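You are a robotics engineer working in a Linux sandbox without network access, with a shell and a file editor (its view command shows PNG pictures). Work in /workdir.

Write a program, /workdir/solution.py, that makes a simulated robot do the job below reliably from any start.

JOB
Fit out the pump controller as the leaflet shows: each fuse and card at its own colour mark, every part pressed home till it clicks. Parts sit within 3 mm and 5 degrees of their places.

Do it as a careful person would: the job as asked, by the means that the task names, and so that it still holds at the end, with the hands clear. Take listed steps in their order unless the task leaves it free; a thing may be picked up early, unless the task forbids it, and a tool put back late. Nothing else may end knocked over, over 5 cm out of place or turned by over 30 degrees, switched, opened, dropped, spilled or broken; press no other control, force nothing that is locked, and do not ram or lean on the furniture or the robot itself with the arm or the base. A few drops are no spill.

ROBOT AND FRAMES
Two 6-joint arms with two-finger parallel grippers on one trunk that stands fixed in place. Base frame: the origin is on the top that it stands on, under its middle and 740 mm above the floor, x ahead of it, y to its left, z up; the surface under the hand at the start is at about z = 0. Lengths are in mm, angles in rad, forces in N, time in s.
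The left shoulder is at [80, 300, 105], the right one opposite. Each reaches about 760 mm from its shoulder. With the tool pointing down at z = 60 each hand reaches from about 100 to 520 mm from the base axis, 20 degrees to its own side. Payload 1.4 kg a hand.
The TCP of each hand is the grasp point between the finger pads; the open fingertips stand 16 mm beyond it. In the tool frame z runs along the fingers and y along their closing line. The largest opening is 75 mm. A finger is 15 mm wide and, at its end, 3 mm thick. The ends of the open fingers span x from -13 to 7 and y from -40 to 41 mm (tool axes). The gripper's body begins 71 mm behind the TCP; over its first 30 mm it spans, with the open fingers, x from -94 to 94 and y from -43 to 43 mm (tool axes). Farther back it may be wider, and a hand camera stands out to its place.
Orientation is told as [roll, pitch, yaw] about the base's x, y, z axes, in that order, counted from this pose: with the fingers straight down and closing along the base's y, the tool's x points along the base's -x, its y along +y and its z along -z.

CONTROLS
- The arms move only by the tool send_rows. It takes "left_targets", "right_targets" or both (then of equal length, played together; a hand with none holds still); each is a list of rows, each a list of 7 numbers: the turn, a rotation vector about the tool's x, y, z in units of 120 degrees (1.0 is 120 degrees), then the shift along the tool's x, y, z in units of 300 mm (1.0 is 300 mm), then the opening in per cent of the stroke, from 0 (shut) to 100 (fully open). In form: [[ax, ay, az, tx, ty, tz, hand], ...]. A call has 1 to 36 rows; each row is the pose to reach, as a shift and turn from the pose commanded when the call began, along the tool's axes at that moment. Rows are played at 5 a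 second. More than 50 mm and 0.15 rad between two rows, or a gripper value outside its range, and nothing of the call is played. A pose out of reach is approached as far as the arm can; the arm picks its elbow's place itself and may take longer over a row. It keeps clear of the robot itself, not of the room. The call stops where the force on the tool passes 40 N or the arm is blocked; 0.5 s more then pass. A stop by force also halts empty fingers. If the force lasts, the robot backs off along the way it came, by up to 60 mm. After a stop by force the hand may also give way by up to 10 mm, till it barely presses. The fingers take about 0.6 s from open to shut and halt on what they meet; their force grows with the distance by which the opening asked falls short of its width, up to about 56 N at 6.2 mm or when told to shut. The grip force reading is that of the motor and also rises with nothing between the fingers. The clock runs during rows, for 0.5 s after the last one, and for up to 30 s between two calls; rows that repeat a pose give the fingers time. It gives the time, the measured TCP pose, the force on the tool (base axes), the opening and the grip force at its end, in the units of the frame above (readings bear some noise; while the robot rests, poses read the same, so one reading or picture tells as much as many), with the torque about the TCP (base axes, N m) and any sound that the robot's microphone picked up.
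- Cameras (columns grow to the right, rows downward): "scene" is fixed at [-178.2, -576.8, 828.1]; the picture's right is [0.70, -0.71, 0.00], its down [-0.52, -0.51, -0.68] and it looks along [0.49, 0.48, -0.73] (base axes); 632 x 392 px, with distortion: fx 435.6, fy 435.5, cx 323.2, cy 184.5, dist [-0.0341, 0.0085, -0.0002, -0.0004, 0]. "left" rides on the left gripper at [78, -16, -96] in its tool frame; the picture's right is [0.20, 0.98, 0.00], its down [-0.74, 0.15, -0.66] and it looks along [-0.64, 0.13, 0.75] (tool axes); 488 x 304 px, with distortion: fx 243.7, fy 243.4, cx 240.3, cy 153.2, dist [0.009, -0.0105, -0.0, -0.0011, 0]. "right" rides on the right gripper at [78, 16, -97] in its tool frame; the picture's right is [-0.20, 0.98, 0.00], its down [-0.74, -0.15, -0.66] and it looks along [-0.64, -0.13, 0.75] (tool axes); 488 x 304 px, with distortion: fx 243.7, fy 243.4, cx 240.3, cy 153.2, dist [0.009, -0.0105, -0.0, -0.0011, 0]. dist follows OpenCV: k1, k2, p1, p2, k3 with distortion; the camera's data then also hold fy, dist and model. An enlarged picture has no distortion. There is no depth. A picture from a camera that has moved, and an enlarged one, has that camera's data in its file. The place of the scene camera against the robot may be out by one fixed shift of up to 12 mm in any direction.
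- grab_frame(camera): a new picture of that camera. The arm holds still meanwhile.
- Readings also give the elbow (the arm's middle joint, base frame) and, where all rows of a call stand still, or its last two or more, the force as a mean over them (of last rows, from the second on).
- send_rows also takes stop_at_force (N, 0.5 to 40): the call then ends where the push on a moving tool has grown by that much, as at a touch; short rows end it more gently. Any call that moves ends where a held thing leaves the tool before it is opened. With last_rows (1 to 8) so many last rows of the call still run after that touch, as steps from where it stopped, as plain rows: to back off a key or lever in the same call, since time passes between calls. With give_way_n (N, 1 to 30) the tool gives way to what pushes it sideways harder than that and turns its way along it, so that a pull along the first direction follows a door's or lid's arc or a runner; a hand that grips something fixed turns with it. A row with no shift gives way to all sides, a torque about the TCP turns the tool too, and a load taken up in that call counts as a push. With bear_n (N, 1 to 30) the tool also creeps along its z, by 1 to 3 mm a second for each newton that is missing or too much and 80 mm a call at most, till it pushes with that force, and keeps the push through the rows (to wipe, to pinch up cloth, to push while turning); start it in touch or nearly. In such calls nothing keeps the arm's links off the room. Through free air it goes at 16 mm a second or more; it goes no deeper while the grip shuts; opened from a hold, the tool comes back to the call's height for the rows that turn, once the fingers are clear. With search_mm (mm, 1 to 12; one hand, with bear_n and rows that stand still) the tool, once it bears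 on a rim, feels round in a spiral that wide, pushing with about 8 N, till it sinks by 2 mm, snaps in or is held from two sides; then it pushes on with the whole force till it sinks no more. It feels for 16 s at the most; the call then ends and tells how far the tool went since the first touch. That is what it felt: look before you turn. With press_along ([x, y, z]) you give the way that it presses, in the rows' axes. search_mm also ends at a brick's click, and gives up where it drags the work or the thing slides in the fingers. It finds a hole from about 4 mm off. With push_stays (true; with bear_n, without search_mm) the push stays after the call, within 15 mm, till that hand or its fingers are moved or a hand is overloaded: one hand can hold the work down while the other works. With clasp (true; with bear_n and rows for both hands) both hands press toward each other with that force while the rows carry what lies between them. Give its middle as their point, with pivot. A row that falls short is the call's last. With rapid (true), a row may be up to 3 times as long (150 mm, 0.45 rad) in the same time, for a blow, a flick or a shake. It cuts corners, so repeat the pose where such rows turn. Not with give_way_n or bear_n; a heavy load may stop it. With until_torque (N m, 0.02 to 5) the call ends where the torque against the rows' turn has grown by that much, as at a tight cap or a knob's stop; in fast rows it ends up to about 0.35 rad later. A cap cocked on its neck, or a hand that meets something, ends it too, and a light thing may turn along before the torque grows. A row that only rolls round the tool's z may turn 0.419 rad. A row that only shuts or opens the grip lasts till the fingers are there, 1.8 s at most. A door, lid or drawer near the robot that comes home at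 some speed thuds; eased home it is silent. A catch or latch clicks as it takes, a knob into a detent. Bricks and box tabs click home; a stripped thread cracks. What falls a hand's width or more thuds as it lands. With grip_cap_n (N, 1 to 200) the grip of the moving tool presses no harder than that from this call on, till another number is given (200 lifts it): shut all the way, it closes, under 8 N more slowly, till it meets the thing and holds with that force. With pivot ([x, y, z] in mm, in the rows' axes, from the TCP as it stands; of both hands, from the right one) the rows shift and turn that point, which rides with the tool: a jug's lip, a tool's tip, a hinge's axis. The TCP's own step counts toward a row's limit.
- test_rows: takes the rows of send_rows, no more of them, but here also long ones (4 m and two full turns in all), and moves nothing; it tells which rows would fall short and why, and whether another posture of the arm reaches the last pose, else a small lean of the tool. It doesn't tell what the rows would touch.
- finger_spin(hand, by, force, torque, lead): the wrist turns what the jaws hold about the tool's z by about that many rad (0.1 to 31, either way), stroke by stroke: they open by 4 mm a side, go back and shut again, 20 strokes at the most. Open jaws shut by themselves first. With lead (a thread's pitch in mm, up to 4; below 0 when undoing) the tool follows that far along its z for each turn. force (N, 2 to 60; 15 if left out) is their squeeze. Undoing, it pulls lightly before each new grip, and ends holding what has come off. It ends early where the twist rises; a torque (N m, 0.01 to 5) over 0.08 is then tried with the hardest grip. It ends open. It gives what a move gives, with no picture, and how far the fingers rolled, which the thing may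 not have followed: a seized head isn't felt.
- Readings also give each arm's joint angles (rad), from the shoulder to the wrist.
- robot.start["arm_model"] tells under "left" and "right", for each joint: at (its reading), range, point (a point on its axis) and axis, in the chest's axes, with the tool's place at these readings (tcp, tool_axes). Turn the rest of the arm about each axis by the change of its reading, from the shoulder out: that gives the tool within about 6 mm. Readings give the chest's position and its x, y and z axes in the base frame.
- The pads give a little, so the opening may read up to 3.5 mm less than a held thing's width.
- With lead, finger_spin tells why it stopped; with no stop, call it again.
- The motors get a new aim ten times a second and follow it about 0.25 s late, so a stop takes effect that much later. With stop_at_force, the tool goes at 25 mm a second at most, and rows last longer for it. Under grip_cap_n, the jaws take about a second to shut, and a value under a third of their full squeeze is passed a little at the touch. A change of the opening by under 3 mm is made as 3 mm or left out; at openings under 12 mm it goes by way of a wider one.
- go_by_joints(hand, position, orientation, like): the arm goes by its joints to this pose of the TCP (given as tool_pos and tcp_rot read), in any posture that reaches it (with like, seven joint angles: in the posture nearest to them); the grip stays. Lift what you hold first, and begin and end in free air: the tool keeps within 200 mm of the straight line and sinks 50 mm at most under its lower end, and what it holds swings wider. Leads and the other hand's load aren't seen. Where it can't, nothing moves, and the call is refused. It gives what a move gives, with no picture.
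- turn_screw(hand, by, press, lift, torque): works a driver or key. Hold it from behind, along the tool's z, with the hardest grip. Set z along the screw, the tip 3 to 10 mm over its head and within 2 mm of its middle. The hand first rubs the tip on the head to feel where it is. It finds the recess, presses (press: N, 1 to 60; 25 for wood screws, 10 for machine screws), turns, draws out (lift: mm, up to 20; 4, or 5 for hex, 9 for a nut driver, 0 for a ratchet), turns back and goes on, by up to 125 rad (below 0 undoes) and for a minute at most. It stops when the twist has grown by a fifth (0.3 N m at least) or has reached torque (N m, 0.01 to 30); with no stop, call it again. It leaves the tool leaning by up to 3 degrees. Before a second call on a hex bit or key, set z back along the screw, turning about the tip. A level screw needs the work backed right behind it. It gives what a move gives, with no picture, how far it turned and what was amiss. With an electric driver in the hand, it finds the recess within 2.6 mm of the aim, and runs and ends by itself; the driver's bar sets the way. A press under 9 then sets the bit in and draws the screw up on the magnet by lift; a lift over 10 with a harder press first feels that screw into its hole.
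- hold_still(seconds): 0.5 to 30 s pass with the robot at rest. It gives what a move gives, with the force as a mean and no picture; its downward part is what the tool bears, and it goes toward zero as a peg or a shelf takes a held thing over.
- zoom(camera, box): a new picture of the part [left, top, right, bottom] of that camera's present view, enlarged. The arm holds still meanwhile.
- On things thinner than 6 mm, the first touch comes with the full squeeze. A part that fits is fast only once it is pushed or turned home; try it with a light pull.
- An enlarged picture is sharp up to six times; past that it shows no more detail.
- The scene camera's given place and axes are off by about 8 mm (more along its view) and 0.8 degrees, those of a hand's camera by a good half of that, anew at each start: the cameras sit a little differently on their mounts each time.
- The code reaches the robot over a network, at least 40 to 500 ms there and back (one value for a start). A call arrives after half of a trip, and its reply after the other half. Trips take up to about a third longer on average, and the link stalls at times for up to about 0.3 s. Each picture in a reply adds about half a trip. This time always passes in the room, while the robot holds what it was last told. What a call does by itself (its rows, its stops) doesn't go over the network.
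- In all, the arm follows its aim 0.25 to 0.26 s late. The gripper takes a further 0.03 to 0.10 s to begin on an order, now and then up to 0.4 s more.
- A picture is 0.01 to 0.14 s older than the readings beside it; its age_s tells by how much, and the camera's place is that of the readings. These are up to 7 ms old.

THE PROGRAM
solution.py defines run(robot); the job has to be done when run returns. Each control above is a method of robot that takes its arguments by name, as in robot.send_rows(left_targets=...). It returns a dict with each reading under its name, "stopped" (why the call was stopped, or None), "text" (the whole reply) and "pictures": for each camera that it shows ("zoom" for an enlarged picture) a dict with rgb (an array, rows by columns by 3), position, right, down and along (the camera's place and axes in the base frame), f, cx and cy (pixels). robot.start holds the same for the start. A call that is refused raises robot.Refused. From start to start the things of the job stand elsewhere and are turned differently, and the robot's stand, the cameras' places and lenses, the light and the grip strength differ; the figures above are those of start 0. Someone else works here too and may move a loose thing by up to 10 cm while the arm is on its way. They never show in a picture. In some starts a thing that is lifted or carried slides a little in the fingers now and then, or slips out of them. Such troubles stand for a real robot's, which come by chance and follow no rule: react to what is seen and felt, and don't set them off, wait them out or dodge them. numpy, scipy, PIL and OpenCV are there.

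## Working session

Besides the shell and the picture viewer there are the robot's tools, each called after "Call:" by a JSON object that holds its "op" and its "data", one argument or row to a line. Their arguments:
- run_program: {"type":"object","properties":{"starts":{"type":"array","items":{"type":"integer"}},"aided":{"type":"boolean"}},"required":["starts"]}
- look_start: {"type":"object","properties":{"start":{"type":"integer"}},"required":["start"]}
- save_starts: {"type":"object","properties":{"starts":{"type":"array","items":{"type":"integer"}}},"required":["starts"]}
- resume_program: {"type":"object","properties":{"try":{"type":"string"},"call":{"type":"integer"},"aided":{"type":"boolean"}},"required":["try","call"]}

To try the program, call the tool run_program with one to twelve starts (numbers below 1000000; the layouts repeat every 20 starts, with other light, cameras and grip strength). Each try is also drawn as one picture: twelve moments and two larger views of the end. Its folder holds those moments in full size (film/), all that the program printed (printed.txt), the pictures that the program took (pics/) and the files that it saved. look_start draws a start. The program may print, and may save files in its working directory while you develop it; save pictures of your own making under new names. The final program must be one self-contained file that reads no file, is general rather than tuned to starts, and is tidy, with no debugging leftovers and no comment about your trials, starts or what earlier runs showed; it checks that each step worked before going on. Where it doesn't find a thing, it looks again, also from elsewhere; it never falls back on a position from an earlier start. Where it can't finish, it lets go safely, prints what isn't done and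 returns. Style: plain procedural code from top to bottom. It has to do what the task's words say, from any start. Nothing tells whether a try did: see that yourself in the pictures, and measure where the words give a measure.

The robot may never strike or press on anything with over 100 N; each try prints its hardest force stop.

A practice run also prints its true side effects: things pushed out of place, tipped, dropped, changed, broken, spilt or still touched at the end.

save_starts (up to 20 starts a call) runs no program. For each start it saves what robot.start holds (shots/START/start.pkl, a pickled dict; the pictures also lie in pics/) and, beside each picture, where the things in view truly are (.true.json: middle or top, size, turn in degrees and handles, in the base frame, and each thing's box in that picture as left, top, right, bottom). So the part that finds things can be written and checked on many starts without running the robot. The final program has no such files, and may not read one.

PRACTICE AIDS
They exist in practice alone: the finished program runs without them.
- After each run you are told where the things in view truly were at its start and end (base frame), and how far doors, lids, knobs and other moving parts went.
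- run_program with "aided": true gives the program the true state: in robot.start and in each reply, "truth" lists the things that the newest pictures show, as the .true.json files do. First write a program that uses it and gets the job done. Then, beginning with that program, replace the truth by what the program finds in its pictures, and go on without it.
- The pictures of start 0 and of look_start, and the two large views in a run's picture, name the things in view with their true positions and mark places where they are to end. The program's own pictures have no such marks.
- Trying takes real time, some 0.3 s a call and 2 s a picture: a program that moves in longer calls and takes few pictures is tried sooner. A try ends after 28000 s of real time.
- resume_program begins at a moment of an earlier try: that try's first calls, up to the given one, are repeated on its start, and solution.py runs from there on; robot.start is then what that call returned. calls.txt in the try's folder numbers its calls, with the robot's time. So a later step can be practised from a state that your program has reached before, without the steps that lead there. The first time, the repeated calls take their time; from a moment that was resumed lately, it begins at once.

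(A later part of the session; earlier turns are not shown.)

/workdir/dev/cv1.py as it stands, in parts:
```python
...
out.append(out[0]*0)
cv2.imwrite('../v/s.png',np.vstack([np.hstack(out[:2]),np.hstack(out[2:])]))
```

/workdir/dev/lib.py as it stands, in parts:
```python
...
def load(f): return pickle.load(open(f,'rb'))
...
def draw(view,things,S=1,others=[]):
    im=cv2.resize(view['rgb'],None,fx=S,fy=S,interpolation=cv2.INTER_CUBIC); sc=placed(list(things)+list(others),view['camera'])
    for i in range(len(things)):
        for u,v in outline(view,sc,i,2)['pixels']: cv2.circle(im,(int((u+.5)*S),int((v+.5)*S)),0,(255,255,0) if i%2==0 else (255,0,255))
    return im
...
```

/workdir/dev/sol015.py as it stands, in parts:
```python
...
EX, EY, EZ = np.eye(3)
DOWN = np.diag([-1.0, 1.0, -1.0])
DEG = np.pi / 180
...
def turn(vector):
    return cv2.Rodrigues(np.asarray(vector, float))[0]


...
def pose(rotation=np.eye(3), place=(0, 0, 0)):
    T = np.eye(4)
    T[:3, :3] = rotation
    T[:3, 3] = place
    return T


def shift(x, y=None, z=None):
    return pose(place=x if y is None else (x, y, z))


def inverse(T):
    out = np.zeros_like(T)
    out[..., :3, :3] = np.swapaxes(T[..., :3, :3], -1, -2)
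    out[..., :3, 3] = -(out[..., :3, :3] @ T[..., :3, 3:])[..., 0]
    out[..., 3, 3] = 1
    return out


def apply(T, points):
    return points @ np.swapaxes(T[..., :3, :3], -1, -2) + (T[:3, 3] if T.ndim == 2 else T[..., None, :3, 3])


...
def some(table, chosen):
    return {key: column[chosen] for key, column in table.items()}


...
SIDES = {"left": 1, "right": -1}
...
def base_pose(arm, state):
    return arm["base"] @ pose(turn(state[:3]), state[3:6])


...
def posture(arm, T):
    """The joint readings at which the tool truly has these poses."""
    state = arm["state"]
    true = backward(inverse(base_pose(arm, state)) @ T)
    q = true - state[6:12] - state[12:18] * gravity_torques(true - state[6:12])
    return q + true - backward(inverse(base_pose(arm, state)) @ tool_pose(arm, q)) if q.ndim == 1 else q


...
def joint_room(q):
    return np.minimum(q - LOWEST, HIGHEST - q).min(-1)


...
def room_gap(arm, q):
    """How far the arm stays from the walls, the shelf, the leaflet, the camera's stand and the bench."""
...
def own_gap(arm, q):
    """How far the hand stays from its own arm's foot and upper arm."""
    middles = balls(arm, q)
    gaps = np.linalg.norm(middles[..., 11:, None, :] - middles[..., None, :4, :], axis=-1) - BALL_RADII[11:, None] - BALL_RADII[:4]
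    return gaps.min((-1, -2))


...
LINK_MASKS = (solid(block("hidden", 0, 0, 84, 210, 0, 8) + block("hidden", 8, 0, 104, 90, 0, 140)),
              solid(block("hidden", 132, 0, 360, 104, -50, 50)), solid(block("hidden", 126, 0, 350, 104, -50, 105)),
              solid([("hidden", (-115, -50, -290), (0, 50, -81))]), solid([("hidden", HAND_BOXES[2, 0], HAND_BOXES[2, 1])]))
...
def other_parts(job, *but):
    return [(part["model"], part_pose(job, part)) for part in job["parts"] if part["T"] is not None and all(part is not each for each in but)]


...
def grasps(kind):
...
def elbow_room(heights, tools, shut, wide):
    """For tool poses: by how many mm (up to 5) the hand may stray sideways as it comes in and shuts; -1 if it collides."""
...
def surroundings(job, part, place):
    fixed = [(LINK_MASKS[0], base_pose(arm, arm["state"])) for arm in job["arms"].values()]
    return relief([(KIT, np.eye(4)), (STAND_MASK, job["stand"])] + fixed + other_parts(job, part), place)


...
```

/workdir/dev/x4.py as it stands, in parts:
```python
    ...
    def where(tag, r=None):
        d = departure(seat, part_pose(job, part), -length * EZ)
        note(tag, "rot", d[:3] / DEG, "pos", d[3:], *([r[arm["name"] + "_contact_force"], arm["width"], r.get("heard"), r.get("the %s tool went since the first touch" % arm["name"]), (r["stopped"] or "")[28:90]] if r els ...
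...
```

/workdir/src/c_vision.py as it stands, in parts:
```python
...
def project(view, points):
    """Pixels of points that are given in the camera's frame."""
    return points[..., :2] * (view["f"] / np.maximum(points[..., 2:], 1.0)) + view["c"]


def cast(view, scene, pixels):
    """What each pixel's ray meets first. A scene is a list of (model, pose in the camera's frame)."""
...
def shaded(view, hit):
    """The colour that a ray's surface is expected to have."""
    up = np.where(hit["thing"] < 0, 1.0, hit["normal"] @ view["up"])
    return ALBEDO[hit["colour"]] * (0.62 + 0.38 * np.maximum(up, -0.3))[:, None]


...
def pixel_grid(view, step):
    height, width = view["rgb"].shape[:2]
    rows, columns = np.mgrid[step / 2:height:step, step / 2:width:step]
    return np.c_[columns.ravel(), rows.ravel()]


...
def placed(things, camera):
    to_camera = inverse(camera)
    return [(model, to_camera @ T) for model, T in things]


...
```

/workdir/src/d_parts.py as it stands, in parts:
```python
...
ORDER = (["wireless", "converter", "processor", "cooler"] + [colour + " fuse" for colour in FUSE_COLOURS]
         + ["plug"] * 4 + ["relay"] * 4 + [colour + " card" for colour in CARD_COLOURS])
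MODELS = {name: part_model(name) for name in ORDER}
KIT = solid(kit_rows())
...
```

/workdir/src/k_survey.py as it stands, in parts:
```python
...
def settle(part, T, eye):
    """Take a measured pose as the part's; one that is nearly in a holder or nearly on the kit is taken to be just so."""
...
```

```bash
cd /workdir/dev; cat >> lib.py <<'E'
def job_of(run):
    lay=load(f'/workdir/runs/{run}/lay2.pk'); S,Ts,arms,stand=load(f'/workdir/runs/{run}/sweep0.pk')
    for a in arms.values(): a['part']=None
    job=dict(arms=arms,stand=stand,chance=np.random.default_rng(1),parts=[dict(name=name, model=MODELS[name], T=T, place=None, home=False, tries=0, doubts=0, failures=[], leads=[], refuted=[]) for name,T in zip(ORDER,lay)])
    for p in job['parts']:
        if p['T'] is not None: settle(p,p['T'],apply(p['T'],p['model']['middle'])+200*EZ)
    return job
def topview(job,c,span=60,size=240):
    cam=pose(DOWN@turn(np.pi/2*EZ)@np.eye(3),(c[0],c[1],5000)); v=dict(f=5000*size/2/span,c=np.full(2,size/2),rgb=np.zeros((size,size,3)),up=cam[2,:3])
    things=[(KIT,np.eye(4))]+[(LINK_MASKS[0],base_pose(a,a['state'])) for a in job['arms'].values()]+other_parts(job)
    hit=cast(v,placed(things,cam),pixel_grid(v,1)); return np.uint8(255*np.clip(shaded(v,hit)*(0.8+(5000-np.minimum(hit['depth'],5000))[:,None]/60),0,1)).reshape(size,size,3)[...,::-1].copy()
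E
cat > t1.py <<'E'
from lib import *
ims=[]
for s,i,span in ((37,0,130),(37,8,130),(28,8,130),(22,6,40),(22,17,70),(24,7,40),(26,7,40),(31,5,40),(20,5,40),(22,4,40),(28,5,40),(26,5,40)):
    job=job_of(f'015_start{s}'); im=topview(job,job['parts'][i]['place'],span); cv2.putText(im,f'{s} {ORDER[i]}',(4,14),0,.5,(0,255,255),1); ims.append(im)
cv2.imwrite('../v/s.png',np.vstack([np.hstack(ims[:6]),np.hstack(ims[6:])]))
E
python t1.py
```

```text
(no output)
```

View /workdir/v/s.png

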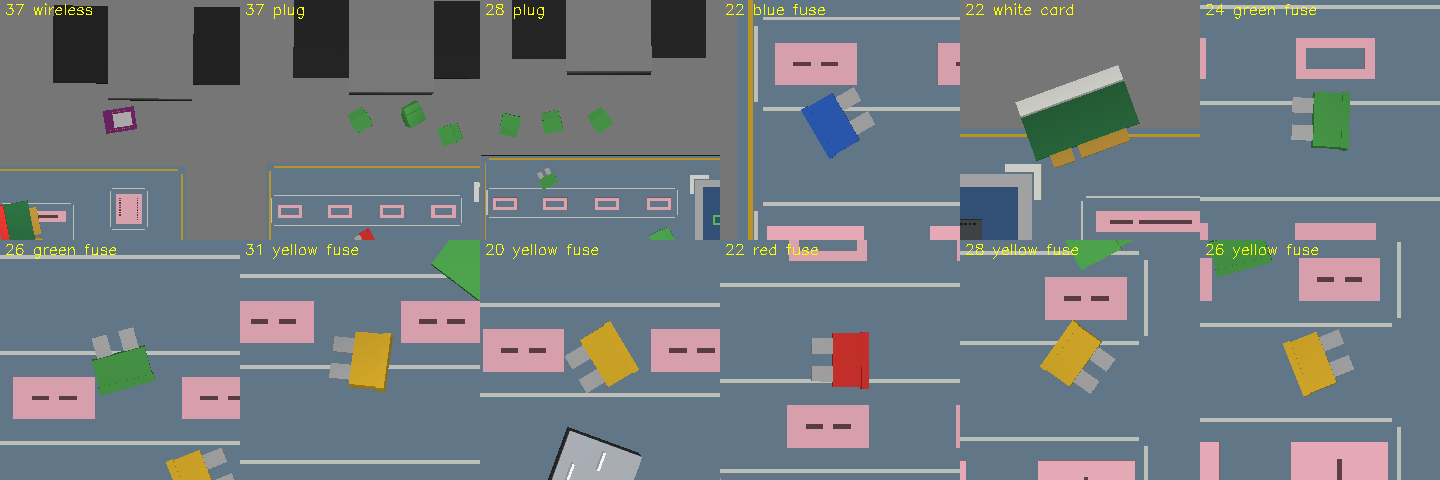

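```bash
cd /workdir/dev; cat > t2.py <<'E'
from lib import *
for s,i in ((37,0),(37,8),(28,8),(22,17)):
    job=job_of(f'015_start{s}'); part=job['parts'][i]; table=grasps(part['model']['kind'])
    table=some(table,table["T"][:, :3, 2] @ part["T"][2, :3] < -0.45); tools=part['T']@table['T']
    room=elbow_room(surroundings(job,part,part['place']),tools,table['width'],table['width']+6)
    print(s,ORDER[i],len(tools),'room>=0',(room>=0).sum())
    for h,arm in job['arms'].items():
        q=posture(arm,tools); jr=joint_room(q); og=own_gap(arm,q); rg=room_gap(arm,q); jb=joint_room(posture(arm,tools@shift(0,0,-30)))
        val=np.where(room>=0,np.minimum(np.minimum(jr*200,og),np.minimum(rg,jb*200+6)),-999); b=val.argmax()
        print(' ',h,'r %.0f'%np.linalg.norm((part['place']-arm['base'][:3,3])[:2]),'best %.1f'%val[b],'jr %.2f %.2f own %.0f room %.0f'%(jr[b],jb[b],og[b],rg[b]),q[b],tools[b,:3,2],(jr>.04).sum(),((jr>.04)&(og>8)).sum())
E
python t2.py
```

```text
37 wireless 2488 room>=0 1
  left r 124 best 6.5 jr 0.41 0.29 own 7 room 20 [-0.99 -1.47  2.16  1.35 -0.15  0.3 ] [-0.1   0.52 -0.85] 1412 86
  right r 540 best -155.4 jr -0.78 -0.76 own 288 room 21 [ 1.32 -0.95  1.4   0.51 -0.24  2.82] [-0.1   0.52 -0.85] 191 191
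37 plug 3652 room>=0 3
  left r 672 best -42.9 jr -0.21 -0.21 own 271 room 22 [-1.21 -0.22 -0.01  1.62  0.57 -1.85] [-0.43 -0.24 -0.87] 206 206
  right r 124 best 6.9 jr 0.40 0.27 own 7 room 29 [ 0.16 -1.49  2.13  1.37  0.18 -0.32] [-0.43 -0.24 -0.87] 2290 303
28 plug 3652 room>=0 0
  left r 616 best -999.0 jr -0.70 -0.74 own 158 room 7 [-1.56 -0.14 -0.01  2.47 -0.77 -2.58] [ 0.73  0.48 -0.49] 206 206
  right r 114 best -999.0 jr -0.35 -0.58 own -27 room 33 [-1.51 -1.94  2.58  1.64 -0.9  -2.39] [ 0.73  0.48 -0.49] 2486 641
22 white card 1360 room>=0 0
  left r 165 best -999.0 jr -1.06 -1.07 own 59 room 26 [ 0.27 -1.06  1.75  1.95  0.04  3.1 ] [-0.83 -0.3  -0.47] 536 215
  right r 611 best -999.0 jr -0.87 -0.90 own 139 room 5 [ 1.17 -0.11 -0.    2.64 -0.73 -2.65] [-0.83 -0.3  -0.47] 18 18
```

```bash
cd /workdir/dev; cat > t3.py <<'E'
from lib import *
ims=[]
for run in ('015_start37','015_start28'):
    S,Ts,arms,stand=load(f'../runs/{run}/sweep0.pk')
    for h in SIDES:
        B=base_pose(arms[h],arms[h]['state']); P=apply(B,np.array([50,0,30.])); L=[]
        for s in S:
            c=apply(inverse(s['camera']),P); u=project(s,c)
            if c[2]>50 and 40<u[0]<450 and 40<u[1]<250: L.append((np.linalg.norm(c),s))
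        for _,s in sorted(L,key=lambda x:x[0])[:2]:
            v=dict(s,rgb=cv2.imdecode(s['rgb'],1)); m=dict(LINK_MASKS[0]); m['colour']=m['colour']*0+np.array([4,6])
            ims.append(draw(v,[(m,B)])[...,::-1])
ims=(ims+[ims[0]*0]*6)[:6]
cv2.imwrite('../v/s.png',np.uint8(255*(np.vstack([np.hstack(ims[:3]),np.hstack(ims[3:])])/255)**.7))
E
python t3.py
```

```text
(no output)
```

View /workdir/v/s.png

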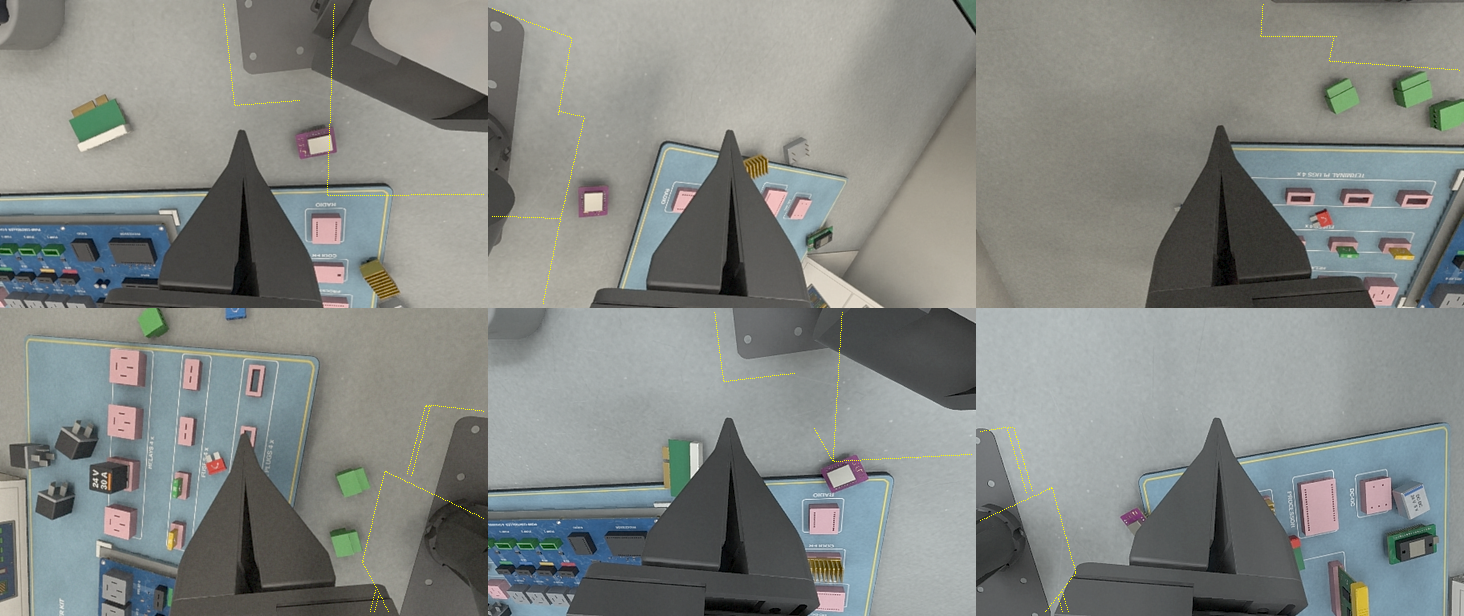

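```bash
cd /workdir/dev; cat > t4.py <<'E'
from lib import *
for s,ym in ((37,-50),(28,-50),(22,150),(24,-250)):
    S,Ts,arms,stand=load(f'../runs/015_start{s}/sweep0.pk')
    print(s,stand[:3,3],[(base_pose(a,a['state'])[:3,3]-(-270,300*SIDES[h]-ym,0),a['state'][6:12]/DEG) for h,a in arms.items()])
# ortho view round the feet
ims=[]
for s in (37,28,22):
  S,Ts,arms,stand=load(f'../runs/015_start{s}/sweep0.pk')
  for h in SIDES:
    B=base_pose(arms[h],arms[h]['state']); L=[]
    for v in S:
        c=apply(inverse(v['camera']),apply(B,np.array([20,0,10.]))); u=project(v,c)
        if c[2]>50 and 10<u[0]<478 and 10<u[1]<270: L.append((np.linalg.norm(c),v))
    if L:
        v=min(L,key=lambda x:x[0])[1]; g=np.stack(np.meshgrid(np.arange(120,-120,-1.),np.arange(120,-120,-1.),[8.],indexing='ij'),-1)[:,:,0]
        im=cv2.remap(cv2.imdecode(v['rgb'],1),np.float32(project(v,apply(inverse(v['camera'])@B,g))),None,cv2.INTER_CUBIC)[...,::-1].copy()
        for r in (20,40): cv2.circle(im,(120,120),r,(0,255,255))
        e=apply(inverse(B),v['camera'][:3,3]); cv2.putText(im,'%d %d %d'%tuple(e),(4,14),0,.5,(0,255,255),1); ims.append(np.uint8(255*(im/255)**.6))
cv2.imwrite('../v/s.png',np.hstack(ims))
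E
python t4.py
```

```text
37 [-332.   82.   -0.] [(array([19.86, -4.99, -3.05]), array([-0.18, -0.35,  0.73,  3.71, -2.33,  3.67])), (array([16.88,  1.15,  0.24]), array([ 0.07,  0.77,  0.63,  2.82, -0.47, -0.95]))]
28 [-332.   50.   -0.] [(array([ 8.93, -7.8 , -1.26]), array([-0.12,  0.24,  0.52,  1.44, -2.37,  4.9 ])), (array([3.57, 3.91, 1.32]), array([ 0.14,  0.74,  0.25,  0.02,  2.32, -1.44]))]
22 [-354.13 -102.94   -0.  ] [(array([9.1 , 3.17, 1.75]), array([0.28, 0.51, 0.6 , 1.23, 1.42, 0.3 ])), (array([-7.68,  3.2 ,  0.27]), array([ 0.24, -0.08,  0.09, -2.33,  0.75, -1.5 ]))]
24 [-349.01  247.07   -0.  ] [(array([ 8.89,  9.56, -2.74]), array([-0.04,  0.18, -0.36,  2.43,  2.32, -6.58])), (array([-3.27, -0.  ,  1.54]), array([-0.14,  0.32,  0.43, -1.8 ,  0.55,  0.86]))]
```

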